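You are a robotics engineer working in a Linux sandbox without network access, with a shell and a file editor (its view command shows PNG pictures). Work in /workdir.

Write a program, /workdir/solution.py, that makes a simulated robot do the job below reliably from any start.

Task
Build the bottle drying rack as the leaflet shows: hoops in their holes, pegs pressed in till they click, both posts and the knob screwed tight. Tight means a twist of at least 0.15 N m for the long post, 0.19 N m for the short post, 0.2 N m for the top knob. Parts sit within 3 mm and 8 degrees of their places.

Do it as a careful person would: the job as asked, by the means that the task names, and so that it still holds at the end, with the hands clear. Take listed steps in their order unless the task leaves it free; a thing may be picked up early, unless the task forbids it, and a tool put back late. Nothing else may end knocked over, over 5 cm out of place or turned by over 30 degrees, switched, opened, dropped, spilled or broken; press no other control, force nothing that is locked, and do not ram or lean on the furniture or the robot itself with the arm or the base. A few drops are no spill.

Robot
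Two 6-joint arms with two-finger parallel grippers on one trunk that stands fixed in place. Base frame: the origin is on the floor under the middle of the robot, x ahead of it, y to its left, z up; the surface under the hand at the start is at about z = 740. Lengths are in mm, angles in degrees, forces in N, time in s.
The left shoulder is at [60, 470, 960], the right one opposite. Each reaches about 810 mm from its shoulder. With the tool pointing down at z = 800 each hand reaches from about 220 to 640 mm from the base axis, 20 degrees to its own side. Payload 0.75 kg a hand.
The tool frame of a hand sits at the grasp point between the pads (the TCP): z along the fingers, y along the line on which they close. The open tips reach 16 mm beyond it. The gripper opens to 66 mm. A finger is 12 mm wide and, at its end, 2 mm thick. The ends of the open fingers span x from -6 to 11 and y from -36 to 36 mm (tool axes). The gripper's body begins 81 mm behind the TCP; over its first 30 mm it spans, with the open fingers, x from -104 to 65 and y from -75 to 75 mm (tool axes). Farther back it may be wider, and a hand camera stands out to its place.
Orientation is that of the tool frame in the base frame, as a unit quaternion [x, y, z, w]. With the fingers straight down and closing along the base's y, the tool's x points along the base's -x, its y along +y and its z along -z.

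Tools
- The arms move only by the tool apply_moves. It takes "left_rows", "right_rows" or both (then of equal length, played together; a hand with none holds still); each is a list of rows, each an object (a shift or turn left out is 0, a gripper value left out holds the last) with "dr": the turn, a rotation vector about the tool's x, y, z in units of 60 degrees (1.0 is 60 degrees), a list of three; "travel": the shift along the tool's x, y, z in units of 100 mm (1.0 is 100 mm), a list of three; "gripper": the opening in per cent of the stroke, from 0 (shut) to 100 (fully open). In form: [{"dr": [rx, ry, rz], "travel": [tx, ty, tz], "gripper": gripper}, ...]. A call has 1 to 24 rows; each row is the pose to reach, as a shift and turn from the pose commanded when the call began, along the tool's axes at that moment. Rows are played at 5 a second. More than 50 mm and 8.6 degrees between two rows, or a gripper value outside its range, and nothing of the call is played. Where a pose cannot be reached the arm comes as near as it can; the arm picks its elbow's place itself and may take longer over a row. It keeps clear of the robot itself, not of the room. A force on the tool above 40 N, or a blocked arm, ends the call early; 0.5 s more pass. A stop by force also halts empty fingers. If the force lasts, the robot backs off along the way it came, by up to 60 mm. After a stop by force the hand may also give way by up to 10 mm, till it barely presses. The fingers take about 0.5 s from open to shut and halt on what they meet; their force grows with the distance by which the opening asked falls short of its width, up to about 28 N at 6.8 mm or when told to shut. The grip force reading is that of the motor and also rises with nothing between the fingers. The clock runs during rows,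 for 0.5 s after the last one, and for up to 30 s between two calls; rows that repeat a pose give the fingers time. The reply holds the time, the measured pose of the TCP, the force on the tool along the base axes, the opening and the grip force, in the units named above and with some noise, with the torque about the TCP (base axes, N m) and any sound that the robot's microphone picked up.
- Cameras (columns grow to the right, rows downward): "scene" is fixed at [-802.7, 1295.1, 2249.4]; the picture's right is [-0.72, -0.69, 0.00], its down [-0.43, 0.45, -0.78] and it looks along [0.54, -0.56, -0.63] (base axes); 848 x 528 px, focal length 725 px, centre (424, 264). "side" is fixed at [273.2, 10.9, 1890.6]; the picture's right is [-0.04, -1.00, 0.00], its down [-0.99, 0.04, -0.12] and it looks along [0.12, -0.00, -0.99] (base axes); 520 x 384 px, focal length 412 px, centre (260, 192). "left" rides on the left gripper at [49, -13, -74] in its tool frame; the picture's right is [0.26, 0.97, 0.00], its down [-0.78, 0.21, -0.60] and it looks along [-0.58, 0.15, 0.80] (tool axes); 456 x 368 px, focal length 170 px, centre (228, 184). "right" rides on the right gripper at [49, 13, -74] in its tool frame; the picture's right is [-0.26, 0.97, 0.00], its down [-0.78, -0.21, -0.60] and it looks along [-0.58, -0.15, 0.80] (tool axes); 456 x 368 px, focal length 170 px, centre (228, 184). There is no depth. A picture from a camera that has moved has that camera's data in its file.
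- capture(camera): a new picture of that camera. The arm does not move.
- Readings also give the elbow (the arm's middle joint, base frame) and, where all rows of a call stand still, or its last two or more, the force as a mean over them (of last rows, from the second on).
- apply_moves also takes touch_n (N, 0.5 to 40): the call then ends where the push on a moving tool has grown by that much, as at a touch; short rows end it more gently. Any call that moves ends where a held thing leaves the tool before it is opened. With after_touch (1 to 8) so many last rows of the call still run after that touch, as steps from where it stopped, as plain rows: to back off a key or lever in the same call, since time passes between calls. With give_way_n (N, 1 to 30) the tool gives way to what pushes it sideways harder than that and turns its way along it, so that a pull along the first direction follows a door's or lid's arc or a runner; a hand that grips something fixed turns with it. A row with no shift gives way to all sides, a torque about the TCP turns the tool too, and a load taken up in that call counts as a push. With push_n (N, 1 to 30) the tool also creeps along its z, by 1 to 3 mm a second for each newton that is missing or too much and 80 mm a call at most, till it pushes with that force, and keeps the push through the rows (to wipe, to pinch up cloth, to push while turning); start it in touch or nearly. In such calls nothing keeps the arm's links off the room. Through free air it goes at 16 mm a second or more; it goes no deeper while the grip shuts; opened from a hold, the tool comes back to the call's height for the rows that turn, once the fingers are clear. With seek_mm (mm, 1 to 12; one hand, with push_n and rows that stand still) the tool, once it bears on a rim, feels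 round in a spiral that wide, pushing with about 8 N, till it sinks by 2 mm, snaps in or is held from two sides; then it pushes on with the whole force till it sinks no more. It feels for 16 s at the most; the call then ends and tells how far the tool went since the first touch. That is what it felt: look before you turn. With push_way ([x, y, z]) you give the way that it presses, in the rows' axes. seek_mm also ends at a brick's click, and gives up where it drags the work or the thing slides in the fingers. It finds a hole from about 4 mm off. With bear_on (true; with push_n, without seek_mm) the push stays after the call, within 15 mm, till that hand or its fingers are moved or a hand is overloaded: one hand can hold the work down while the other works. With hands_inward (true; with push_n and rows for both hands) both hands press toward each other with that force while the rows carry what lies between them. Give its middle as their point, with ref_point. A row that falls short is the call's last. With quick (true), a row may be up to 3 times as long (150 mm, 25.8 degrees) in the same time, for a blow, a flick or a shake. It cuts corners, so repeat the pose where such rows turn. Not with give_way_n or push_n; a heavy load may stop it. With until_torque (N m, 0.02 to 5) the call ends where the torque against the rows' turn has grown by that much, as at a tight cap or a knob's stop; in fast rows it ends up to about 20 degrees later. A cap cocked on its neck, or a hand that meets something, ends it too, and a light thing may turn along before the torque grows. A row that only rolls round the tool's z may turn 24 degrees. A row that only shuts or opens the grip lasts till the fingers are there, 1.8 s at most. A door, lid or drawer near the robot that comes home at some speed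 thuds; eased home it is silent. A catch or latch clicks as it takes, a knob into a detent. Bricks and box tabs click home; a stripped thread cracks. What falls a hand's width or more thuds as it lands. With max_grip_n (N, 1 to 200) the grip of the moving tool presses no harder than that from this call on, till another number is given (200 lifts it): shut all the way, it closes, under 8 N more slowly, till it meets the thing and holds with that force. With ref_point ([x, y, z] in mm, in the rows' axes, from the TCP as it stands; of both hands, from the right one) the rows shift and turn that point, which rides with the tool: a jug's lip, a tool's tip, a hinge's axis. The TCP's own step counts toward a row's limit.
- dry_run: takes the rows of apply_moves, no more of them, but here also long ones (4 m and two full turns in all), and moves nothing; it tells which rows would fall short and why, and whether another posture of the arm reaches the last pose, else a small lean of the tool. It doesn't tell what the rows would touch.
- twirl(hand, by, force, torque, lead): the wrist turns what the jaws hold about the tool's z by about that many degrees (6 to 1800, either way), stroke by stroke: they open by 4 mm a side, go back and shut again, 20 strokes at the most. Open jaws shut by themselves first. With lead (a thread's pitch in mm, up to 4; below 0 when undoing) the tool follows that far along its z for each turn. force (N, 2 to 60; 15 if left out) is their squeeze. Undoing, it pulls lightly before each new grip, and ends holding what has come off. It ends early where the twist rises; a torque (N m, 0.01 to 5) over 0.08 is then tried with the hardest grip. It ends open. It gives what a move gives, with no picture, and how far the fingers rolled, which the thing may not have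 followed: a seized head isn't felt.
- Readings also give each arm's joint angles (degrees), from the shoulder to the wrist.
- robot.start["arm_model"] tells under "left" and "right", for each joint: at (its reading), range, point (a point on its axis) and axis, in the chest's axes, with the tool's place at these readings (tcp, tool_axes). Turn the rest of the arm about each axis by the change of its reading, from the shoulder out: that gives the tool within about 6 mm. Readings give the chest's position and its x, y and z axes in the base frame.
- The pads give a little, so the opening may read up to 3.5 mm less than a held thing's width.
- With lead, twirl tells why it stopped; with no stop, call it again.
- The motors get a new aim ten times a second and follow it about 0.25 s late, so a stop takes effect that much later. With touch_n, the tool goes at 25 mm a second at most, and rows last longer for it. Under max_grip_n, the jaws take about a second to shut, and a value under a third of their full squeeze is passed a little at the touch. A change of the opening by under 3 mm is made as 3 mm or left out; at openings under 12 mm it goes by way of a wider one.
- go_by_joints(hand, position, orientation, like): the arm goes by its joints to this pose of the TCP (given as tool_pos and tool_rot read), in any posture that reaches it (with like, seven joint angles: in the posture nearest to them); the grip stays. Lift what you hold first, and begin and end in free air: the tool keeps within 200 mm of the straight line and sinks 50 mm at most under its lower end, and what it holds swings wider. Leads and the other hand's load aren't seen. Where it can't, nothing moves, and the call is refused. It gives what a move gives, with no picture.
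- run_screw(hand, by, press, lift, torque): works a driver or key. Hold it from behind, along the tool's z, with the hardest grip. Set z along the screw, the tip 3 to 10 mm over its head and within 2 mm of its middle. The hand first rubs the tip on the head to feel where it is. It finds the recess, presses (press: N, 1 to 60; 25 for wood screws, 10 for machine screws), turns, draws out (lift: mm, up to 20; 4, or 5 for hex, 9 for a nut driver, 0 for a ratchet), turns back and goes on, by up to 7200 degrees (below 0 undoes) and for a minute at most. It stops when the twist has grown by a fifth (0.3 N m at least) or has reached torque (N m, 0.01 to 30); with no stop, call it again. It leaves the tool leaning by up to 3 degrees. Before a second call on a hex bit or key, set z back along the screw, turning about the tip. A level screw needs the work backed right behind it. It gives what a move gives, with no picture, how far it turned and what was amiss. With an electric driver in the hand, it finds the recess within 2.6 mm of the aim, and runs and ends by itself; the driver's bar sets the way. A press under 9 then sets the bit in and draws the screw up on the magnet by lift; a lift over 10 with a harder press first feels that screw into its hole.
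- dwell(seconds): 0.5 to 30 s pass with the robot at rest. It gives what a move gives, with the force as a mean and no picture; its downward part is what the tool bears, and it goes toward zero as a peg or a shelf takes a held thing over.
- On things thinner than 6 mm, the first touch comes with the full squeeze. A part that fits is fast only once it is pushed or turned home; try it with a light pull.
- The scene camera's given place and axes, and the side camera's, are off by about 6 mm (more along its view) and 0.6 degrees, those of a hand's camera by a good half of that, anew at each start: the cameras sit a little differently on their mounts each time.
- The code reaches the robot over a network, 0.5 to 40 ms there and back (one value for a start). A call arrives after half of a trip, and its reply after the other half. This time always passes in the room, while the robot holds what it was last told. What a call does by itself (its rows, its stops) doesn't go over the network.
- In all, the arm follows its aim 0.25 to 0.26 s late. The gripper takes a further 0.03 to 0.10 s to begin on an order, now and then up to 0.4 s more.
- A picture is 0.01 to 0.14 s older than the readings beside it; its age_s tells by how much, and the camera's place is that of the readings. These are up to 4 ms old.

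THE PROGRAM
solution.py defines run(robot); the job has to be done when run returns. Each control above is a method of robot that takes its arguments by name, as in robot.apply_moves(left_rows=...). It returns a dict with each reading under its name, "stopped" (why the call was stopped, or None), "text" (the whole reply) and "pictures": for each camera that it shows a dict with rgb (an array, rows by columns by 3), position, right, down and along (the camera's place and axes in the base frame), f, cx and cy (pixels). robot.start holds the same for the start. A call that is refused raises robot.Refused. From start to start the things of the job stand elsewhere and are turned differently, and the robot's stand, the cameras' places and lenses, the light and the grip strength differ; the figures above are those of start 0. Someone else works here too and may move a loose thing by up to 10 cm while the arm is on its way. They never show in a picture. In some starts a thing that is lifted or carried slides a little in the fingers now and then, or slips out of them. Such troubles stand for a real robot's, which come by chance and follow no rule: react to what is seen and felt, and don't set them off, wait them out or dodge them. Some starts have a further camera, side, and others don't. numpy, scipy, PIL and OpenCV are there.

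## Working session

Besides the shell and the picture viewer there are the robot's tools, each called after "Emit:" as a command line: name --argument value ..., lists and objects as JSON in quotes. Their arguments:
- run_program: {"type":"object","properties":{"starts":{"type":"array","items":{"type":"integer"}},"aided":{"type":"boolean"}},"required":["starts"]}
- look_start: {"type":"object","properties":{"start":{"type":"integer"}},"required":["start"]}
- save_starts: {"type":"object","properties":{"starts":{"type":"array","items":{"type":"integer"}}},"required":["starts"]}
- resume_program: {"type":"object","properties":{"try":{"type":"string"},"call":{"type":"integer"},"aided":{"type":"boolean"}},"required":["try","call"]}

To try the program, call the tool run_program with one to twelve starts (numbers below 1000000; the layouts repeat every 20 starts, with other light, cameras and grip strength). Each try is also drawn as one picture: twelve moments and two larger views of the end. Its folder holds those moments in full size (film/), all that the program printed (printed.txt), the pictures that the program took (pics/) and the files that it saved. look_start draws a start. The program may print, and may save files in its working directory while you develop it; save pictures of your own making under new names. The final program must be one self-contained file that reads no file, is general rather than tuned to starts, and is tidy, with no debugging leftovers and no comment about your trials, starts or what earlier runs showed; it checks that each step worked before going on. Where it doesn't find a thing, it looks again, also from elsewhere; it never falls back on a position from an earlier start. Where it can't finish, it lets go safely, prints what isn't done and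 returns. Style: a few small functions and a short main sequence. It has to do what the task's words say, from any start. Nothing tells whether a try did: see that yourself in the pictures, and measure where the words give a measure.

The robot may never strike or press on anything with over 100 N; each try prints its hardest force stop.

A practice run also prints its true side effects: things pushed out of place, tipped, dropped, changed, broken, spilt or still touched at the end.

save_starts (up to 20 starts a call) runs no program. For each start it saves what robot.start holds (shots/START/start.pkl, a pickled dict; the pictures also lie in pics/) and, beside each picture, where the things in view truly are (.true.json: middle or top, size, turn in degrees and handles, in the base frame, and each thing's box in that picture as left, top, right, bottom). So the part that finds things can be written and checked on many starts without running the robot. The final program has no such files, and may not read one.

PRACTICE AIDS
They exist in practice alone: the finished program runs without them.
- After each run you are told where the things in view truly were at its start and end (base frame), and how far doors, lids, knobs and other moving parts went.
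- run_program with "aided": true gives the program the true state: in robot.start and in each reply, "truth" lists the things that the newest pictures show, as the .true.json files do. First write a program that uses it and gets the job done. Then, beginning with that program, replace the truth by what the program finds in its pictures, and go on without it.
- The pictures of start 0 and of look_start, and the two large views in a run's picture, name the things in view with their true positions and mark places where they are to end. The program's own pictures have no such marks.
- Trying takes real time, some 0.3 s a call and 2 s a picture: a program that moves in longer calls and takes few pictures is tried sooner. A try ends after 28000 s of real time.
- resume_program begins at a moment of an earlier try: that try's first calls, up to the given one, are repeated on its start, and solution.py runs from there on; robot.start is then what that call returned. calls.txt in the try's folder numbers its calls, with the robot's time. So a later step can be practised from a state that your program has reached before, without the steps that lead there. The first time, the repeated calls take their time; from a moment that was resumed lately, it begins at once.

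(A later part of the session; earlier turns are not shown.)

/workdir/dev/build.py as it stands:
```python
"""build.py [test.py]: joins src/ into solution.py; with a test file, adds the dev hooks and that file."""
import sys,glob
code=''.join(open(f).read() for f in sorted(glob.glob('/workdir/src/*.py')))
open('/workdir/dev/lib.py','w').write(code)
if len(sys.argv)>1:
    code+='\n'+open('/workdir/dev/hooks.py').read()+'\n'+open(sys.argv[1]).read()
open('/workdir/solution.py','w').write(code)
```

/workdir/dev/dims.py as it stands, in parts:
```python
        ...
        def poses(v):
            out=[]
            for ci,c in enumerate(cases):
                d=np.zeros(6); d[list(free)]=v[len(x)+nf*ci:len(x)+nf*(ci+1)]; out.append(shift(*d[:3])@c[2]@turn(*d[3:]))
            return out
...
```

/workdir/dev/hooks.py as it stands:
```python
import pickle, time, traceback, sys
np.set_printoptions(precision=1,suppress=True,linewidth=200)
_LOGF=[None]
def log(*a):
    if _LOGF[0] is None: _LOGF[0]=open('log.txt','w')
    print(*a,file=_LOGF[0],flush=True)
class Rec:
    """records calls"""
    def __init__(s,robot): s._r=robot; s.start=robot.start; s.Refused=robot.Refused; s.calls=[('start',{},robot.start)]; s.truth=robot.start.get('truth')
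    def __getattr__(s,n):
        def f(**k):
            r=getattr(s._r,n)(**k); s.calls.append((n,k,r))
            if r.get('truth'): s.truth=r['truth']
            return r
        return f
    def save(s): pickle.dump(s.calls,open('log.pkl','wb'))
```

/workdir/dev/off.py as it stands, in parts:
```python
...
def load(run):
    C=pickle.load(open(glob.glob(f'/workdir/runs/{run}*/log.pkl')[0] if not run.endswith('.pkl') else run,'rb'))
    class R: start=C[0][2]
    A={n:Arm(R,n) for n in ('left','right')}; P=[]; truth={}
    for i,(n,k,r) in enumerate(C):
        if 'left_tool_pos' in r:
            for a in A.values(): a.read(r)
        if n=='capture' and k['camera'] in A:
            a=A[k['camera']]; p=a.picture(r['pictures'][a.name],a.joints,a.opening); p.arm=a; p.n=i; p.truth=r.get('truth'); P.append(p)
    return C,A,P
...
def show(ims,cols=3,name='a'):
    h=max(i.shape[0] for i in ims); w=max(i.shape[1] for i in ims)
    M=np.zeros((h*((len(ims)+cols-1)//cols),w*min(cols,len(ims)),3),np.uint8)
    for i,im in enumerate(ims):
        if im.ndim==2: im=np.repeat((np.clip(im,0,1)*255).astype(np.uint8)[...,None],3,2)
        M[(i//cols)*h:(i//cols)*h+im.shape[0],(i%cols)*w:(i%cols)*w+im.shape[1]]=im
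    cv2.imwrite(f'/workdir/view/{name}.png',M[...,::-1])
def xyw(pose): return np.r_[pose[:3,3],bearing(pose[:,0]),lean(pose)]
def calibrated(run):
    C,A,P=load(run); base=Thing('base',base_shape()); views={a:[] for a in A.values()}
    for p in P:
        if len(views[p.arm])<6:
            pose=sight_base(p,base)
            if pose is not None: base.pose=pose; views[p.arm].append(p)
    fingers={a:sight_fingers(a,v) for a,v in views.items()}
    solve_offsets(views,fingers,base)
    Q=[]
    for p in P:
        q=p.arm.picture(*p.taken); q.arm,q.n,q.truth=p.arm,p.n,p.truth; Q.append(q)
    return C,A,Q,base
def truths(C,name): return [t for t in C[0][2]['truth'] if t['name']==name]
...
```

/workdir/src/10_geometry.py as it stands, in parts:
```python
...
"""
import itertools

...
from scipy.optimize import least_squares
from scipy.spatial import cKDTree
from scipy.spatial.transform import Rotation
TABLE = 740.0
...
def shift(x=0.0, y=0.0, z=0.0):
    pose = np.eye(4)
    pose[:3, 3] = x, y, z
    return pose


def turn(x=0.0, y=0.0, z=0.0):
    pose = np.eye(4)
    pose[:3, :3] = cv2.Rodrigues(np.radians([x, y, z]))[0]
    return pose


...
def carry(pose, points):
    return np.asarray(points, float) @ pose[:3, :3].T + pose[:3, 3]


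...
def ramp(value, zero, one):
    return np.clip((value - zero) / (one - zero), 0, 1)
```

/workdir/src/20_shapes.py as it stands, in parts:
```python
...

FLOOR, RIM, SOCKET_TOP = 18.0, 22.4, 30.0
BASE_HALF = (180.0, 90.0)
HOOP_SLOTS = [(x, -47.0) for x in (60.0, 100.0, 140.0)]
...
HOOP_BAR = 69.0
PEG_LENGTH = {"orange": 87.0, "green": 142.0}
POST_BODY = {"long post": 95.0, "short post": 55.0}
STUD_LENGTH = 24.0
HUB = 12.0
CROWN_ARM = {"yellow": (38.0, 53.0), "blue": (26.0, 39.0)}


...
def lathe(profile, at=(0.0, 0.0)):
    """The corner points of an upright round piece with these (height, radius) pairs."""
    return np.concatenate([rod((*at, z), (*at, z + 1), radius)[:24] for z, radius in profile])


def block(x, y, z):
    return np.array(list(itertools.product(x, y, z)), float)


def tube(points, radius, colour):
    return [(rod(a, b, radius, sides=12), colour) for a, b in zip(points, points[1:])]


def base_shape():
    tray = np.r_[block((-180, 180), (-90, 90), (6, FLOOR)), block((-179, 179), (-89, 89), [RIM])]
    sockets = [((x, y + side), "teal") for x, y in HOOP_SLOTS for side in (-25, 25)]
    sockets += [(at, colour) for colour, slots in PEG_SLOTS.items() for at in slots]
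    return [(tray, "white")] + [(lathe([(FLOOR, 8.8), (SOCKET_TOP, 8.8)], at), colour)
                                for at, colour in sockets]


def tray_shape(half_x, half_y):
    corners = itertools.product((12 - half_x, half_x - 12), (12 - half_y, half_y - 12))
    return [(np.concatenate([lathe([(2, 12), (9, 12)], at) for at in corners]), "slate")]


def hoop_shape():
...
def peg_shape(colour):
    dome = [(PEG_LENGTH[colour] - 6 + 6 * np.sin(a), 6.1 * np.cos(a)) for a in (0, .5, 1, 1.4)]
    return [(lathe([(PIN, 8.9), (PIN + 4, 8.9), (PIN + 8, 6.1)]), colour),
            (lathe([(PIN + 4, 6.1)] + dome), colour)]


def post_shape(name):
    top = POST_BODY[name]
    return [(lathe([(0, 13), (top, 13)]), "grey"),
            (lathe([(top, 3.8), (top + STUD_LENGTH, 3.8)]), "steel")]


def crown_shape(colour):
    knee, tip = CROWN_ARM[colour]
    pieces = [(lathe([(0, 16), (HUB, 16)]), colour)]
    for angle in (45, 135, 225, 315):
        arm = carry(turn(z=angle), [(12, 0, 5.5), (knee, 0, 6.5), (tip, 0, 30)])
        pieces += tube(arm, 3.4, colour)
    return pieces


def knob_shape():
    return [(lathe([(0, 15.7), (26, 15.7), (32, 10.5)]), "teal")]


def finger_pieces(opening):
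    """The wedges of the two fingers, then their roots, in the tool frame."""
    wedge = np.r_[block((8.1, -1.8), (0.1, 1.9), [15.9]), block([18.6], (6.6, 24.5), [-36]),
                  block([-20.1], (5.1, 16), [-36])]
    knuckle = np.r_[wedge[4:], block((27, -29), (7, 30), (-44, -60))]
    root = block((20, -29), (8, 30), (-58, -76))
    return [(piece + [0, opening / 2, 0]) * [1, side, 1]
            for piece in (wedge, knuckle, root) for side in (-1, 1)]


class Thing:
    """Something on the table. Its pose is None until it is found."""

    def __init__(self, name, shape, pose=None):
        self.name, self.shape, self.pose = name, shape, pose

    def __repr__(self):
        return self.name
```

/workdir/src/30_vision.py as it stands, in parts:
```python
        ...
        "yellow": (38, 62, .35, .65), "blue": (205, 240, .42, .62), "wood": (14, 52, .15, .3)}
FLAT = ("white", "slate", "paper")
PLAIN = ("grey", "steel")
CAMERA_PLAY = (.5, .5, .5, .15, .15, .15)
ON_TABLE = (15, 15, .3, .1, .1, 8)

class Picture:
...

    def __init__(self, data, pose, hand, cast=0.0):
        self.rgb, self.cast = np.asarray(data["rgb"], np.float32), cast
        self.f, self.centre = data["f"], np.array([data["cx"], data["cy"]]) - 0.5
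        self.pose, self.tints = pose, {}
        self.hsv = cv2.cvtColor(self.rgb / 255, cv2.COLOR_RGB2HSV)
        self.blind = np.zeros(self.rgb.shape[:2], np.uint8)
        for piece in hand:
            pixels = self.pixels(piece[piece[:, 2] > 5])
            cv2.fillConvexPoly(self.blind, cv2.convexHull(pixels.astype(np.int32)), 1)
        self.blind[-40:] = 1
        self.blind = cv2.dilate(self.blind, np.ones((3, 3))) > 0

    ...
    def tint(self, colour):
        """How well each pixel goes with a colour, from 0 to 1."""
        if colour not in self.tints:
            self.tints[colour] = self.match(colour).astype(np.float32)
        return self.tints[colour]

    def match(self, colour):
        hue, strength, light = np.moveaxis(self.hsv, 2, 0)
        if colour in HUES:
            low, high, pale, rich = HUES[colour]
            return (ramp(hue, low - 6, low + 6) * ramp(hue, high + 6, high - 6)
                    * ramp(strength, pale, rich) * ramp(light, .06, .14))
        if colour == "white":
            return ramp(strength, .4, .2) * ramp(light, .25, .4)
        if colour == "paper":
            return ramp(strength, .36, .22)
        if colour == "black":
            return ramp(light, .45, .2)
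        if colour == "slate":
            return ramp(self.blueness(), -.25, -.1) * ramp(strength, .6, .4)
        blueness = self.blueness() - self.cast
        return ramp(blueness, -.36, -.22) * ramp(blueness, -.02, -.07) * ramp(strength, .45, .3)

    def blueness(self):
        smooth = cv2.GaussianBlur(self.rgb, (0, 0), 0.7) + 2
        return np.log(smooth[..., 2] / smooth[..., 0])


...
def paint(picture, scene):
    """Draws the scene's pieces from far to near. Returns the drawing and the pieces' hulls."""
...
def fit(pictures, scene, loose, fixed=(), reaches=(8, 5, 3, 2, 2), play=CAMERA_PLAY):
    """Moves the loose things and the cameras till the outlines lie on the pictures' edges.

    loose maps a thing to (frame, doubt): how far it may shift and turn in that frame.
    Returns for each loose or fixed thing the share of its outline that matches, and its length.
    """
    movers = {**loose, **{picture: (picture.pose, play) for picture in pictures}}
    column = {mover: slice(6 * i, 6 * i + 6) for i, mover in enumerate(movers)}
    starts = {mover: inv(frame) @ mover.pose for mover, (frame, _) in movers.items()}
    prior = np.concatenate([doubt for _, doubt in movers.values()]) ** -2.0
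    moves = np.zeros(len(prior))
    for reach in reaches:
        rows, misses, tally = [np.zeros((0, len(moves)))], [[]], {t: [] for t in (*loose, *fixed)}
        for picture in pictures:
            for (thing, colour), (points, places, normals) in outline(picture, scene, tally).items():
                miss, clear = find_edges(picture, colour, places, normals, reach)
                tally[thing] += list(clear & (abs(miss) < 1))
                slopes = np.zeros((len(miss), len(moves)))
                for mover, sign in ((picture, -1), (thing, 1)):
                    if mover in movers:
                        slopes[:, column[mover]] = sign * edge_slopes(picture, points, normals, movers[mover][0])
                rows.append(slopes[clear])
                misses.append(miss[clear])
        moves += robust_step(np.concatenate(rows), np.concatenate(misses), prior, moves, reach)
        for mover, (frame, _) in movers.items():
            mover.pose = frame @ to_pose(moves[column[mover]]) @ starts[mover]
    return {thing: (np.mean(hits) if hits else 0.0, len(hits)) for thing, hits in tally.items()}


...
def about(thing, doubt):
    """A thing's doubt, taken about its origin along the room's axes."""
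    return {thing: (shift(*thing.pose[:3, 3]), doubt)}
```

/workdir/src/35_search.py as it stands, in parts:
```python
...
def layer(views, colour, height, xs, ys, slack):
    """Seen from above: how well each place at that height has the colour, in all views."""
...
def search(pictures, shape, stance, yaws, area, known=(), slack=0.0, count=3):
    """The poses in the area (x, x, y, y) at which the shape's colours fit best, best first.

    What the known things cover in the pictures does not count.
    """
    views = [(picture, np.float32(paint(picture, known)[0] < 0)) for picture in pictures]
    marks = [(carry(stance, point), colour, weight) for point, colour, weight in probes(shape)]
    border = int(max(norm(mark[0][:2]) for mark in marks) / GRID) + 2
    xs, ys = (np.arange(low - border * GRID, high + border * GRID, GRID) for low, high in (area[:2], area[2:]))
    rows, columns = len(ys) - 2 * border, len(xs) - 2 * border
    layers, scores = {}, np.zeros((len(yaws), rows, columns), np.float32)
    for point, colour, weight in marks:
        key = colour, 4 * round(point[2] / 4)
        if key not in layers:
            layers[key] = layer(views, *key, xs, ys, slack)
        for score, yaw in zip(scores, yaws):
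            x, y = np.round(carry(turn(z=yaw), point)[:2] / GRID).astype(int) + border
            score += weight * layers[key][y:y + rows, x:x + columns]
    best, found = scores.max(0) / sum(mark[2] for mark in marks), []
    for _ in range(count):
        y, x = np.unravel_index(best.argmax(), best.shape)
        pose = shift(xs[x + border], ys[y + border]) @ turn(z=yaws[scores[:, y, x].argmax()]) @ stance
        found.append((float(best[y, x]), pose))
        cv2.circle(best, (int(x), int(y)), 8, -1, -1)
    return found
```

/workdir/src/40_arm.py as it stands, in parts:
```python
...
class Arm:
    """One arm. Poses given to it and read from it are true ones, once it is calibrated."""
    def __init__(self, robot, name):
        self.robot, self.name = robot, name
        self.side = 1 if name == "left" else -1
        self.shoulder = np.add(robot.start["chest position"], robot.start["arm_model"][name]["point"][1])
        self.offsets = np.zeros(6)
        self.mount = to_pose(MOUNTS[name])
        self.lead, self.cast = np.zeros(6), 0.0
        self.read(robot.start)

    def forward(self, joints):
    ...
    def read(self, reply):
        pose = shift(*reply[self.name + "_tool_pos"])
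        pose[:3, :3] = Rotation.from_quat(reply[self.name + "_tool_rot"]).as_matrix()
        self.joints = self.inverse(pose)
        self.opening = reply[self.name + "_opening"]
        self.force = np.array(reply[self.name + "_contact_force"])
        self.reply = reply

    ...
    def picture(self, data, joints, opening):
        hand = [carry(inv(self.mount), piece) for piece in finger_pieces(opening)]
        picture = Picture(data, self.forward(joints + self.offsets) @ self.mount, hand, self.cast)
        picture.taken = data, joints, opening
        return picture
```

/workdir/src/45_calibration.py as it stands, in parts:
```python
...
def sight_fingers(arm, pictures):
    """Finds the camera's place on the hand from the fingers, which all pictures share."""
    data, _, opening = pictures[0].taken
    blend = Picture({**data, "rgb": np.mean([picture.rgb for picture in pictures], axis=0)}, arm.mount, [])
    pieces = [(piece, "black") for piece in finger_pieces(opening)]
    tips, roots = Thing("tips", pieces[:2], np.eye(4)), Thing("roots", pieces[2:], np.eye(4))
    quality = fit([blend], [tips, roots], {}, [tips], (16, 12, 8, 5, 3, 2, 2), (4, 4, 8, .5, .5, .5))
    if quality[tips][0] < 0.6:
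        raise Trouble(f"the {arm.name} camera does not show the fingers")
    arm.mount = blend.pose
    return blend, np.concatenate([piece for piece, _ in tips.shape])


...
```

View /workdir/view/a.png

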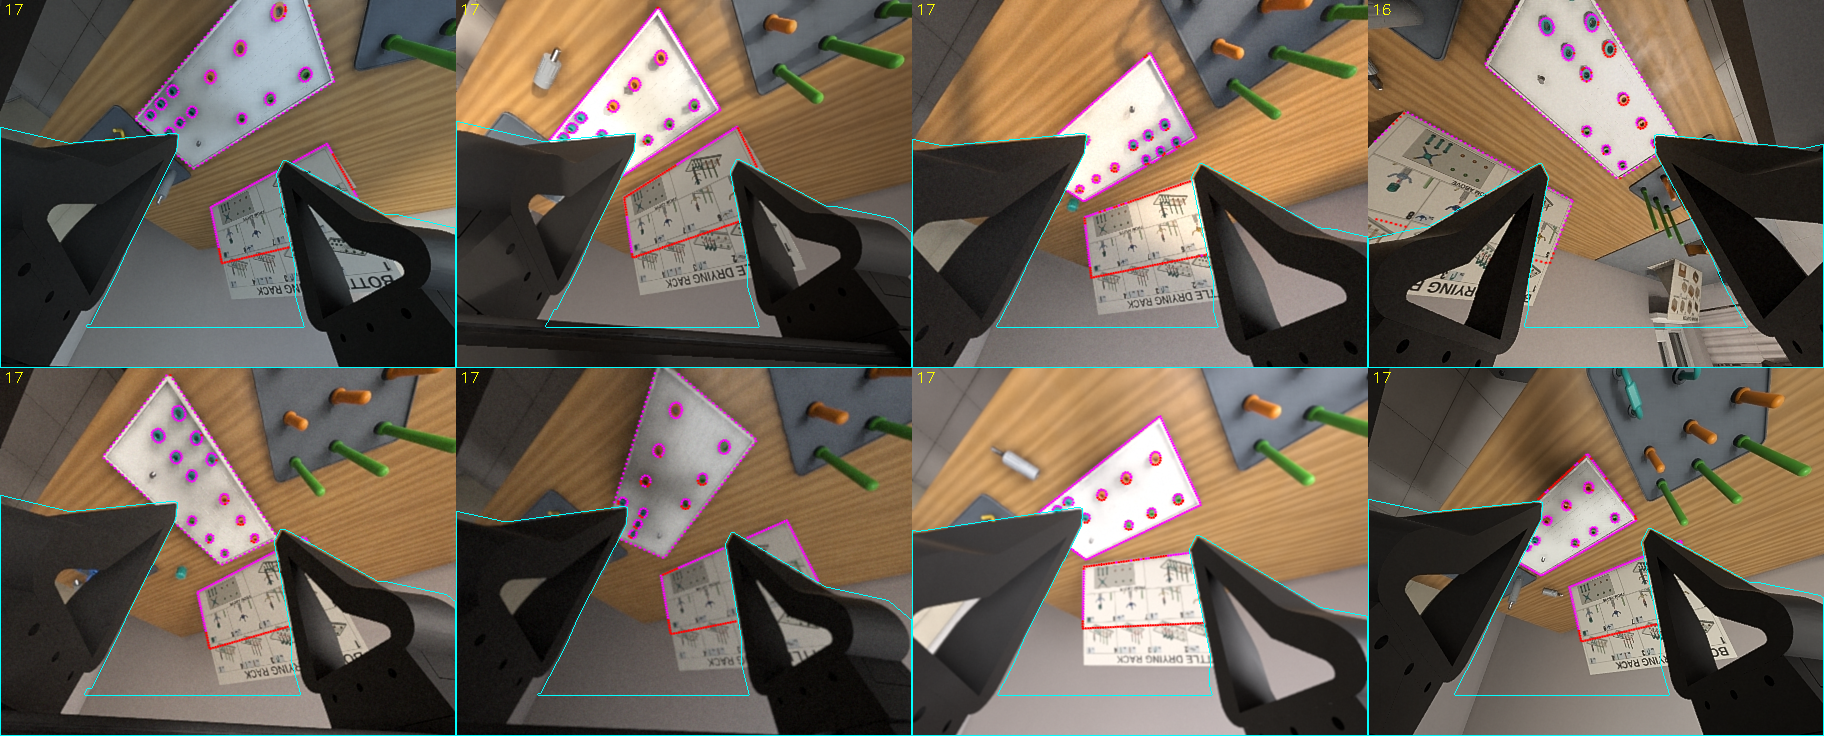

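```bash
cd /workdir && python3 - <<'EOF'
p='src/10_geometry.py'; s=open(p).read()
s=s.replace("from scipy.spatial import cKDTree","from scipy.spatial import ConvexHull, cKDTree")
open(p,'w').write(s)
p='src/20_shapes.py'; s=open(p).read()
s=s.replace('''HUB = 12.0
CROWN_ARM = {"yellow": (38.0, 53.0), "blue": (26.0, 39.0)}
''','''HUB = 14.0
CROWN_ARM = {"yellow": (38.4, 52.6), "blue": (25.1, 38.5)}
MAT_HALF, INSERT_HALF = (126.5, 118.5), (108.5, 126.5)
''')
s=s.replace("(lathe([(0, 16), (HUB, 16)]), colour)","(lathe([(0, 15.8), (HUB, 15.8)]), colour)").replace("[(12, 0, 5.5), (knee, 0, 6.5), (tip, 0, 30)]","[(12, 0, 6), (knee, 0, 7), (tip, 0, 30)]").replace("tube(arm, 3.4, colour)","tube(arm, 3.2, colour)")
s=s.replace("(top, 3.8), (top + STUD_LENGTH, 3.8)","(top, 4.2), (top + STUD_LENGTH, 4.2)")
s=s.replace('''def finger_pieces(opening):''','''def leaflet_shape():
    return [(np.r_[block((0, 3), (-210, 210), [3]), block((150, 153), (-210, 210), [310])], "paper")]


def skin(pieces, spacing):
    """Points all over the surfaces of convex pieces."""
    found = []
    for points in pieces:
        count = int(norm(np.ptp(points, axis=0)) / spacing) + 1
        first, second = np.triu_indices(count + 1)
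        weights = np.c_[first, second - first, count - second] / count
        found.append((weights @ points[ConvexHull(points, qhull_options="QJ").simplices]).reshape(-1, 3))
    found = np.concatenate(found)
    return found[np.unique(np.round(found / spacing) @ (1e6, 1e3, 1), return_index=True)[1]]


def finger_pieces(opening):''')
s=s[:s.index('class Thing:')]+'''FINGER_SKIN = np.r_[skin(finger_pieces(0)[1:2], 3), skin(finger_pieces(0)[3::2], 8)]
BODY_SKIN = skin([block((-104, 65), (-75, 75), (-81, -111)), block((25, 78), (-38, 38), (-58, -81)),
                  block((-45, 45), (-45, 45), (-111, -240))], 10)


def hand_skin(opening):
    finger = FINGER_SKIN + (0, opening / 2, 0)
    return np.r_[finger, finger * (1, -1, 1), BODY_SKIN]


class Thing:
    """Something on the table. Its pose is None until it is found."""

    def __init__(self, name, shape, pose=None):
        self.name, self.shape, self.pose = name, shape, pose

    @functools.cached_property
    def skin(self):
        return np.concatenate([skin([points], 6 if colour in FLAT else 3) for points, colour in self.shape])

    @property
    def place(self):
        return self.pose[:3, 3]

    def __repr__(self):
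        return self.name


'''
s=s.replace('FLOOR, RIM, SOCKET_TOP','FLAT = ("white", "slate", "paper")\nPLAIN = ("grey", "steel")\nFLOOR, RIM, SOCKET_TOP',1)
open(p,'w').write(s)
p='src/10_geometry.py'; s=open(p).read()
s=s.replace("import itertools","import functools\nimport itertools"); open(p,'w').write(s)
p='src/30_vision.py'; s=open(p).read()
s=s.replace('FLAT = ("white", "slate", "paper")\nPLAIN = ("grey", "steel")\n','')
s=s.replace("{t: [] for t in (*loose, *fixed)}","{t: {} for t in (*loose, *fixed)}")
s=s.replace("tally[thing] += list(clear & (abs(miss) < 1))","tally[thing].setdefault(colour, []).extend(clear & (abs(miss) < 1))")
s=s.replace('''    return {thing: (np.mean(hits) if hits else 0.0, len(hits)) for thing, hits in tally.items()}
''','''    return {thing: match_share(list(hits.values())) for thing, hits in tally.items()}


def match_share(groups):
    """The share of an outline that matches, small parts of it counting for more, and its length."""
    lengths = np.array([len(group) for group in groups])
    shares = np.array([np.mean(group) for group in groups])
    return float(shares @ lengths ** 0.5 / max(sum(lengths ** 0.5), 1)), int(lengths.sum())
''')
open(p,'w').write(s)
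p='src/35_search.py'; s=open(p).read()
s=s.replace('''    What the known things cover in the pictures does not count.
    """
    views = [(picture, np.float32(paint(picture, known)[0] < 0)) for picture in pictures]
''','''    Where known things of a like colour cover the pictures, these do not count.
    """
    alike = {"paper", *(colour for _, colour in shape), *(["white"] if shape[0][1] in ("grey", "paper") else [])}
    known = [Thing(t.name, [piece for piece in t.shape if piece[1] in alike], t.pose) for t in known]
    views = [(picture, np.float32(paint(picture, known)[0] < 0)) for picture in pictures]
''')
open(p,'w').write(s)
EOF
cat > src/50_world.py <<'EOF'
# ------------------------------------------------------------------ what is on the table

class Part(Thing):
    """A part of the rack. Its origin is at its foot, its seat is its pose on the base."""

    def __init__(self, name, shape, period, width, hold, rest):
        super().__init__(name, shape)
        self.period = period  # it looks the same after such a turn about its axis
        self.width = width    # its thickness between the fingers
        self.hold = hold      # the TCP's height over its foot when it is held upright
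        self.rest = rest      # its axis' height when it lies on its side
        self.seat = None

    @property
    def middle(self):
        return np.array([0, 0, self.shape[0][0][:, 2].mean() if self.period == 90 else self.hold * 0.6])


class Bench:
    """The arms and all that is known of the table."""

    def __init__(self, robot):
        self.left, self.right = Arm(robot, "left"), Arm(robot, "right")
        self.base, self.leaflet = Thing("rack base", base_shape()), Thing("leaflet", leaflet_shape())
        self.mat, self.insert = Thing("mat", tray_shape(*MAT_HALF)), Thing("insert", tray_shape(*INSERT_HALF))
        self.hoops = [Part("hoop", hoop_shape(), 180, 11, HOOP_BAR + 6, 5) for _ in HOOP_SLOTS]
        self.pegs = {colour: [Part(f"{colour} peg", peg_shape(colour), 10, 12, length - 10, 8) for _ in range(3)]
                     for colour, length in PEG_LENGTH.items()}
        self.posts = [Part(name, post_shape(name), 10, 26, top - 6, 13) for name, top in POST_BODY.items()]
        self.crowns = [Part(f"{colour} crown", crown_shape(colour), 90, 31, 18.5, None) for colour in CROWN_ARM]
        self.knob = Part("top knob", knob_shape(), 10, 31, 24, 16)
        self.area = None

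    @property
    def parts(self):
        return [*self.hoops, *self.pegs["orange"], *self.pegs["green"], *self.crowns, self.knob, *self.posts]

    def scene(self, *without):
        """All things that have been found, with those on the base or in a hand put in place."""
        for part in self.parts:
            if part.seat is not None:
                part.pose = self.base.pose @ part.seat
        for arm in (self.left, self.right):
            if arm.held:
                arm.held.pose = arm.pose @ inv(arm.grasp)
        things = [self.base, self.leaflet, self.mat, self.insert, *self.parts]
        return [thing for thing in things if thing.pose is not None and thing not in without]

    def ground(self, point):
        """The height of the surface at a point."""
        for thing, half, top in ((self.base, BASE_HALF, FLOOR), (self.mat, MAT_HALF, 5), (self.insert, INSERT_HALF, 5)):
            if thing.pose is not None and (abs(carry(inv(thing.pose), point)[:2]) < half).all():
                return TABLE + top
        return TABLE

    def obstacles(self, *without, over=TABLE):
        points = np.concatenate([carry(thing.pose, thing.skin) for thing in self.scene(*without)])
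        return cKDTree(points[points[:, 2] > over + 5], balanced_tree=False)


def gap(obstacles, poses, points, enough=20.0):
    """How near these points of the tool frame come to the obstacles in any of the poses."""
    moved = np.concatenate([carry(pose, points) for pose in poses])
    moved = moved[moved[:, 2] < obstacles.maxes[2] + enough]
    return obstacles.query(moved, distance_upper_bound=enough)[0].min(initial=enough)


def stances(part, floor):
    """The ways a part may stand or lie, each with the turns to try and its look-alikes."""
    yield shift(z=floor), np.arange(0, part.period, 10 if part.period == 10 else 6), [np.eye(4)]
    if part.rest:
        middle = part.middle[2]
        ends = [np.eye(4), shift(z=2 * middle) @ turn(y=180)]
        yield shift(-middle, 0, floor + part.rest) @ turn(y=90), np.arange(0, 360, 8), ends


def locate(bench, part, pictures, area):
    """Searches the pictures for a part, standing or lying. Returns whether it is there."""
    scene, best, part.pose = bench.scene(part), (0.0, None), None
    for stance, yaws, variants in stances(part, TABLE + 3):
        for score, pose in search(pictures, part.shape, stance, yaws, area, scene):
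            for variant in variants if score > 0.35 else ():
                part.pose = pose @ variant
                loose = {part: (shift(*pose[:3, 3]), (8, 8, 3, .1, .1, 8))}
                share, length = fit(pictures, scene + [part], loose, (), (6, 4, 3, 2, 2), STEADY)[part]
                best = max(best, (share * ramp(length, 20, 60) * score ** 0.5, part.pose), key=lambda b: b[0])
        if best[0] > 0.7:
            break
    part.quality = best[0]
    part.pose = best[1] if best[0] > 0.5 else None
    return part.pose is not None


def table_area(pictures):
    """The table top's extent as (x, x, y, y)."""
    xs, ys = np.arange(120, 800, 4.0), np.arange(-800, 800, 4.0)
    wood = layer([(picture, np.float32(~picture.blind)) for picture in pictures], "wood", TABLE, xs, ys, 0)
    wood = cv2.morphologyEx(np.uint8(wood > 0.8), cv2.MORPH_OPEN, np.ones((3, 3)))
    _, _, boxes, _ = cv2.connectedComponentsWithStats(wood)
    x, y, wide, long, _ = max(boxes[1:], key=lambda box: box[4])
    return xs[x], xs[x + wide - 1], ys[y], ys[y + long - 1]


def place_fixtures(bench, pictures):
    """Finds the leaflet and the two trays, and the tray's tint in each camera."""
    foot = [(block((0, 100), (-210, 210), (0, 1)), "paper")]
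    bench.leaflet.pose = search(pictures, foot, shift(z=TABLE), np.arange(-40, 40, 2), (520, 820, -300, 300),
                                [bench.base])[0][1]
    for arm, tray, area in ((bench.left, bench.insert, (300, 600, 120, 540)),
                            (bench.right, bench.mat, (300, 600, -580, -200))):
        own = [picture for picture in pictures if picture.arm is arm]
        tray.pose = search(own, tray.shape, shift(z=TABLE), np.arange(0, 180, 3), area, [bench.base])[0][1]
        fit(own, bench.scene(), about(tray, ON_TABLE), (), (8, 5, 3), STEADY)
        inside = [picture.blueness()[paint(picture, [tray])[0] == 0] for picture in own]
        arm.cast = float(np.median(np.concatenate(inside)))


EOF
python3 - <<'EOF'
p='/workdir/src/30_vision.py'; s=open(p).read()
s=s.replace("CAMERA_PLAY = (.5, .5, .5, .15, .15, .15)","CAMERA_PLAY = (.5, .5, .5, .15, .15, .15)\nSTEADY = (.1, .1, .1, .03, .03, .03)")
s=s.replace('''    def __init__(self, data, pose, hand, cast=0.0):
        self.rgb, self.cast = np.asarray(data["rgb"], np.float32), cast
''','''    def __init__(self, data, pose, hand, arm):
        self.rgb, self.arm = np.asarray(data["rgb"], np.float32), arm
''').replace("self.blueness() - self.cast","self.blueness() - self.arm.cast")
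open(p,'w').write(s)
p='/workdir/src/40_arm.py'; s=open(p).read()
s=s.replace("hand, self.cast)","hand, self)").replace('''        self.lead, self.cast = np.zeros(6), 0.0
''','''        self.lead, self.cast = np.zeros(6), 0.0
        self.held = self.grasp = None
''')
open(p,'w').write(s)
p='/workdir/src/45_calibration.py'; s=open(p).read()
s=s.replace("arm.mount, [])","arm.mount, [], arm)")
open(p,'w').write(s)
p='/workdir/dev/off.py'; s=open(p).read()
s=s.replace("    A={n:Arm(R,n) for n in ('left','right')};","    global B; B=lib.B=Bench(R); A={'left':B.left,'right':B.right};").replace("base=Thing('base',base_shape()); views","base=B.base; views")
open(p,'w').write(s)
EOF
python3 dev/build.py
cat > dev/o9.py <<'EOF'
from off import *
for s in sys.argv[1:]:
    C,A,P,base=calibrated(f'007_start{s}'); B=lib.B; t0=time.time()
    tb=truths(C,'rack base')[0]; G=shift(*tb['centre'][:2],740)@turn(z=tb['yaw'])@inv(base.pose)
    B.area=table_area(P); place_fixtures(B,P); print(s,np.array(B.area),xyw(G@B.leaflet.pose),xyw(G@B.insert.pose),xyw(G@B.mat.pose),B.left.cast,B.right.cast); out=''
    for part in B.parts:
        left=part.name[-3:] in('oop','peg'); a=B.area
        ok=locate(B,part,[p for p in P if (p.arm is B.left)==left],(a[0],780,*((0,650) if left else (a[2],100))))
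        tn={'hoop':'lid hoop','orange peg':'short orange peg','green peg':'long green peg'}.get(part.name,part.name)
        if ok:
            c=carry(G@part.pose,(0,0,39.5 if part.name=='short post' else 0)); d=min(norm(c[:2]-t['centre'][:2]) for t in truths(C,tn))
            out+=' %s %.2f d%.1f;'%(part.name[:7],part.quality,d)
        else: out+=' %s MISSING %.2f;'%(part.name,part.quality)
    print(out,round(time.time()-t0))
EOF
cd dev; python3 o9.py 0 2 3 4 5 6 7 8
```

```text
0 [ 256.  796. -580.  616.] [679.6 -38.7 740.   12.1   0. ] [419.2 369.3 740.7  71.4   0.1] [ 440.  -320.4  739.5   -0.1    0.2] 0.3397200107574463 0.19714374840259552
 hoop 0.82 d1.9; hoop 0.78 d2.7; hoop 0.76 d3.1; orange  0.91 d1.9; orange  0.88 d2.8; orange  0.94 d2.0; green p 0.93 d2.2; green p 0.89 d2.6; green p 0.92 d2.0; yellow  0.61 d0.5; blue cr 0.57 d0.6; top kno 0.79 d0.7; long po 0.69 d0.7; short p 0.72 d1.9; 12
2 [ 188.  796. -688.  512.] [588.9 -95.1 740.    8.7   0. ] [392.9 282.1 739.6  90.2   0. ] [ 393.5 -420.4  739.6    0.5    0.1] 0.08630720525979996 0.0790054127573967
 hoop 0.79 d3.2; hoop 0.78 d4.3; hoop 0.70 d2.0; orange  0.92 d2.9; orange  0.87 d2.0; orange  0.79 d3.8; green p 0.95 d1.8; green p 0.93 d2.4; green p 0.92 d3.5; yellow  0.88 d2.6; blue cr 0.79 d3.5; top kno 0.98 d4.2; long po 0.83 d2.5; short p 0.81 d0.8; 13
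3 [ 240.  796. -684.  520.] [ 697.5 -106.4  740.    -6.3    0. ] [420.2 277.7 739.6  96.4   0. ] [ 440.  -420.   740.3   -0.2    0.1] 0.06817183643579483 0.20235903561115265
 hoop 0.83 d2.4; hoop 0.79 d2.7; hoop 0.75 d2.2; orange  0.87 d2.0; orange  0.88 d1.1; orange  0.81 d1.7; green p 0.96 d1.2; green p 0.93 d1.4; green p 0.93 d1.4; yellow  0.70 d1.1; blue cr 0.78 d0.3; top kno 0.94 d1.1; long po 0.69 d0.2; short p 0.75 d1.0; 13
4 [ 188.  796. -644.  620.] [660.3 -18.2 740.    1.4   0. ] [366.7 383.9 739.9  91.1   0.2] [ 388.2 -320.6  740.6   -0.3    0. ] 0.02308027632534504 0.032362621277570724
 hoop 0.66 d1.1; hoop 0.66 d1.0; hoop 0.62 d1.1; orange  0.88 d2.5; orange  0.74 d1.8; orange  0.78 d1.8; green p 0.89 d2.0; green p 0.86 d1.9; green p 0.85 d2.0; yellow  0.70 d2.5; blue cr 0.73 d2.9; top kno 0.80 d2.9; long po 0.67 d2.5; short p 0.70 d2.5; 15
5 [ 232.  796. -696.  528.] [712.8 -77.  740.    5.1   0. ] [420.1 263.1 740.5  77.2   0.2] [ 440.1 -421.3  740.4   -0.1    0. ] 0.04545578733086586 -0.005876428447663784
 hoop 0.75 d0.9; hoop 0.71 d1.4; hoop 0.71 d0.9; orange  0.85 d0.8; orange  0.89 d0.5; orange  0.89 d0.3; green p 0.94 d0.5; green p 0.93 d0.9; green p 0.90 d0.6; yellow  0.74 d0.5; blue cr 0.57 d0.9; top kno 0.83 d0.2; long po 0.75 d0.5; short p 0.79 d1.5; 11
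6 [ 240.  796. -640.  560.] [685.4 -23.3 740.    4.4   0. ] [434.9 322.4 739.7  93.3   0. ] [ 438.3 -373.7  740.6    0.     0. ] 0.13249920308589935 0.06910114735364914
 hoop 0.74 d1.8; hoop 0.74 d0.6; hoop 0.73 d0.7; orange  0.91 d1.9; orange  0.90 d1.4; orange  0.88 d1.4; green p 0.94 d1.1; green p 0.91 d1.0; green p 0.90 d1.9; yellow  0.76 d1.1; blue cr 0.68 d1.4; top kno 0.97 d1.6; long po 0.73 d1.1; short post MISSING 0.45; 10
7 [ 244.  796. -684.  512.] [685.2 -98.4 740.  -17.1   0. ] [413.6 292.5 739.8  97.5   0.1] [ 442.6 -420.9  739.5    0.4    0.1] 0.13884612917900085 0.17924495041370392
 hoop 0.82 d4.2; hoop 0.72 d5.2; hoop 0.71 d3.0; orange  0.93 d3.4; orange  0.87 d4.7; orange  0.87 d3.4; green p 0.95 d2.9; green p 0.91 d3.9; green p 0.89 d4.1; yellow  0.77 d2.2; blue cr 0.79 d3.5; top kno 0.93 d4.4; long po 0.78 d1.9; short p 0.84 d1.7; 12
8 [ 284.  796. -740.  456.] [737.7 -98.  740.   -3.    0. ] [462.5 212.1 740.9  85.2   0.1] [ 490.5 -471.3  740.7    0.2    0.2] 0.09366212785243988 0.10583112388849258
 hoop 0.77 d2.9; hoop 0.76 d1.9; hoop 0.75 d3.1; orange  0.97 d1.6; orange  0.94 d2.5; orange  0.89 d2.3; green p 0.97 d2.0; green p 0.95 d2.7; green p 0.92 d1.8; yellow  0.84 d0.4; blue cr 0.77 d1.0; top kno 0.74 d0.4; long po 0.58 d64.7; short p 0.50 d136.7; 14
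```

```bash
cd /workdir && python3 - <<'EOF'
p='src/50_world.py'; s=open(p).read()
s=s.replace('''                share, length = fit(pictures, scene + [part], loose, (), (6, 4, 3, 2, 2), STEADY)[part]
''','''                share, length = fit([copy.copy(p) for p in pictures], scene + [part], loose, (), (6, 4, 3, 2, 2))[part]
''').replace("fit(own, bench.scene(), about(tray, ON_TABLE), (), (8, 5, 3), STEADY)","fit(own, bench.scene(), about(tray, ON_TABLE), [bench.base], (8, 5, 3))")
open(p,'w').write(s)
p='src/10_geometry.py'; s=open(p).read()
s=s.replace("import functools","import copy\nimport functools"); open(p,'w').write(s)
EOF
python3 dev/build.py; cd dev; python3 o9.py 0 4 6 8 | cut -c 1-400 | grep -o "yellow.*"
```

```text
yellow  0.80 d1.3; blue cr 0.74 d1.5; top kno 0.94 d1.2; long po 0.73 d1.2; short p 0.73 d1.2; 11
yellow  0.86 d0.9; blue cr 0.78 d1.3; top kno 0.88 d1.6; long po 0.79 d1.0; short p 0.74 d1.3; 14
yellow  0.77 d1.1; blue cr 0.70 d1.7; top kno 0.94 d1.2; long po 0.74 d1.2; short p 0.55 d2.7; 11
yellow  0.84 d0.8; blue cr 0.77 d1.3; top kno 0.73 d0.6; long po 0.56 d66.2; short p 0.51 d135.7; 13
```

```bash
cd /workdir && cat > dev/o10.py <<'EOF'
from off import *
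C,A,P,base=calibrated(f'007_start{sys.argv[1]}'); B=lib.B
B.area=table_area(P); place_fixtures(B,P); R=[p for p in P if p.arm is B.right]; a=B.area; area=(a[0],780,a[2],100)
for part in (*B.crowns,B.knob): locate(B,part,R,area)
for part in B.posts:
    scene=B.scene(part)
    for stance,yaws,variants in stances(part,743):
        for score,pose in search(R,part.shape,stance,yaws,area,scene):
            for v in variants:
                part.pose=pose@v; q=fit([copy.copy(p) for p in R],scene+[part],{part:(shift(*pose[:3,3]),(8,8,3,.1,.1,8))},(),(6,4,3,2,2))[part]
                print(part,round(score,2),np.round(q,2),xyw(part.pose))
    part.pose=None
    t=truths(C,part.name)[0]; print(t)
    if part.name=='long post': locate(B,part,R,area)
xs,ys=np.arange(200,800,3.),np.arange(-700,100,3.)
views=[(p,np.float32(paint(p,[B.base,B.leaflet])[0]<0)) for p in R]
show([np.rot90(layer(views,'grey',z,xs,ys,0))[:,::-1] for z in (752,776,800,824)]+[cv2.resize(p.tint('grey'),None,fx=.58,fy=.54) for p in R[6:]],4)
EOF
cd dev; python3 o10.py 8
```

```text
long post 0.87 [  0.6 382. ] [ 570.2 -401.1  743.4    2.8    0. ]
long post 0.84 [  0.1 164. ] [ 281.1 -342.5  744.4    0.3    0. ]
long post 0.82 [  0.1 120. ] [ 282.  -375.3  743.1    0.2    0. ]
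long post 0.88 [  0.4 411. ] [ 659.1 -407.9  753.7   37.1   90. ]
long post 0.88 [  0.5 437. ] [ 755.7 -356.7  753.5   22.9   90. ]
long post 0.8 [  0.3 422. ] [ 725.9 -377.6  753.3   35.6   90. ]
long post 0.8 [  0.6 409. ] [ 632.5 -417.6  752.8   15.2   90. ]
long post 0.63 [  0.2 415. ] [ 610.  -448.1  759.   -59.7   90. ]
long post 0.63 [  0.3 376. ] [ 543.1 -360.2  756.4  122.2   90. ]
{'name': 'long post', 'centre': [575.0, -395.0, 804.0], 'size': [26.0, 26.0, 119.0], 'yaw': -90.0, 'tilt': 0, 'foot_top_z': [745.0, 864.0]}
short post 0.89 [  0.5 293. ] [ 569.9 -403.2  745.7   -0.8    0. ]
short post 0.8 [  0.1 135. ] [ 286.1 -351.3  742.7   -0.6    0. ]
short post 0.75 [  0. 103.] [ 281.9 -376.9  743.9    0.3    0. ]
short post 0.72 [  0.3 293. ] [ 565.4 -392.4  758.8  -80.5   90. ]
short post 0.72 [  0.2 336. ] [ 577.8 -447.4  753.8  -81.1   90. ]
short post 0.6 [  0.2 227. ] [ 575.4 -412.5  756.7 -105.3   90. ]
short post 0.6 [  0.3 270. ] [ 614.  -452.7  751.6  -38.8   90. ]
short post 0.58 [  0.2 249. ] [ 803.9 -262.5  750.1   31.9   90. ]
short post 0.58 [  0.3 205. ] [ 749.2 -294.2  752.2 -152.4   90. ]
{'name': 'short post', 'centre': [711.0, -376.0, 753.0], 'size': [26.0, 26.0, 79.0], 'yaw': 24.0, 'tilt': 90, 'foot_top_z': [740.0, 766.0]}
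```

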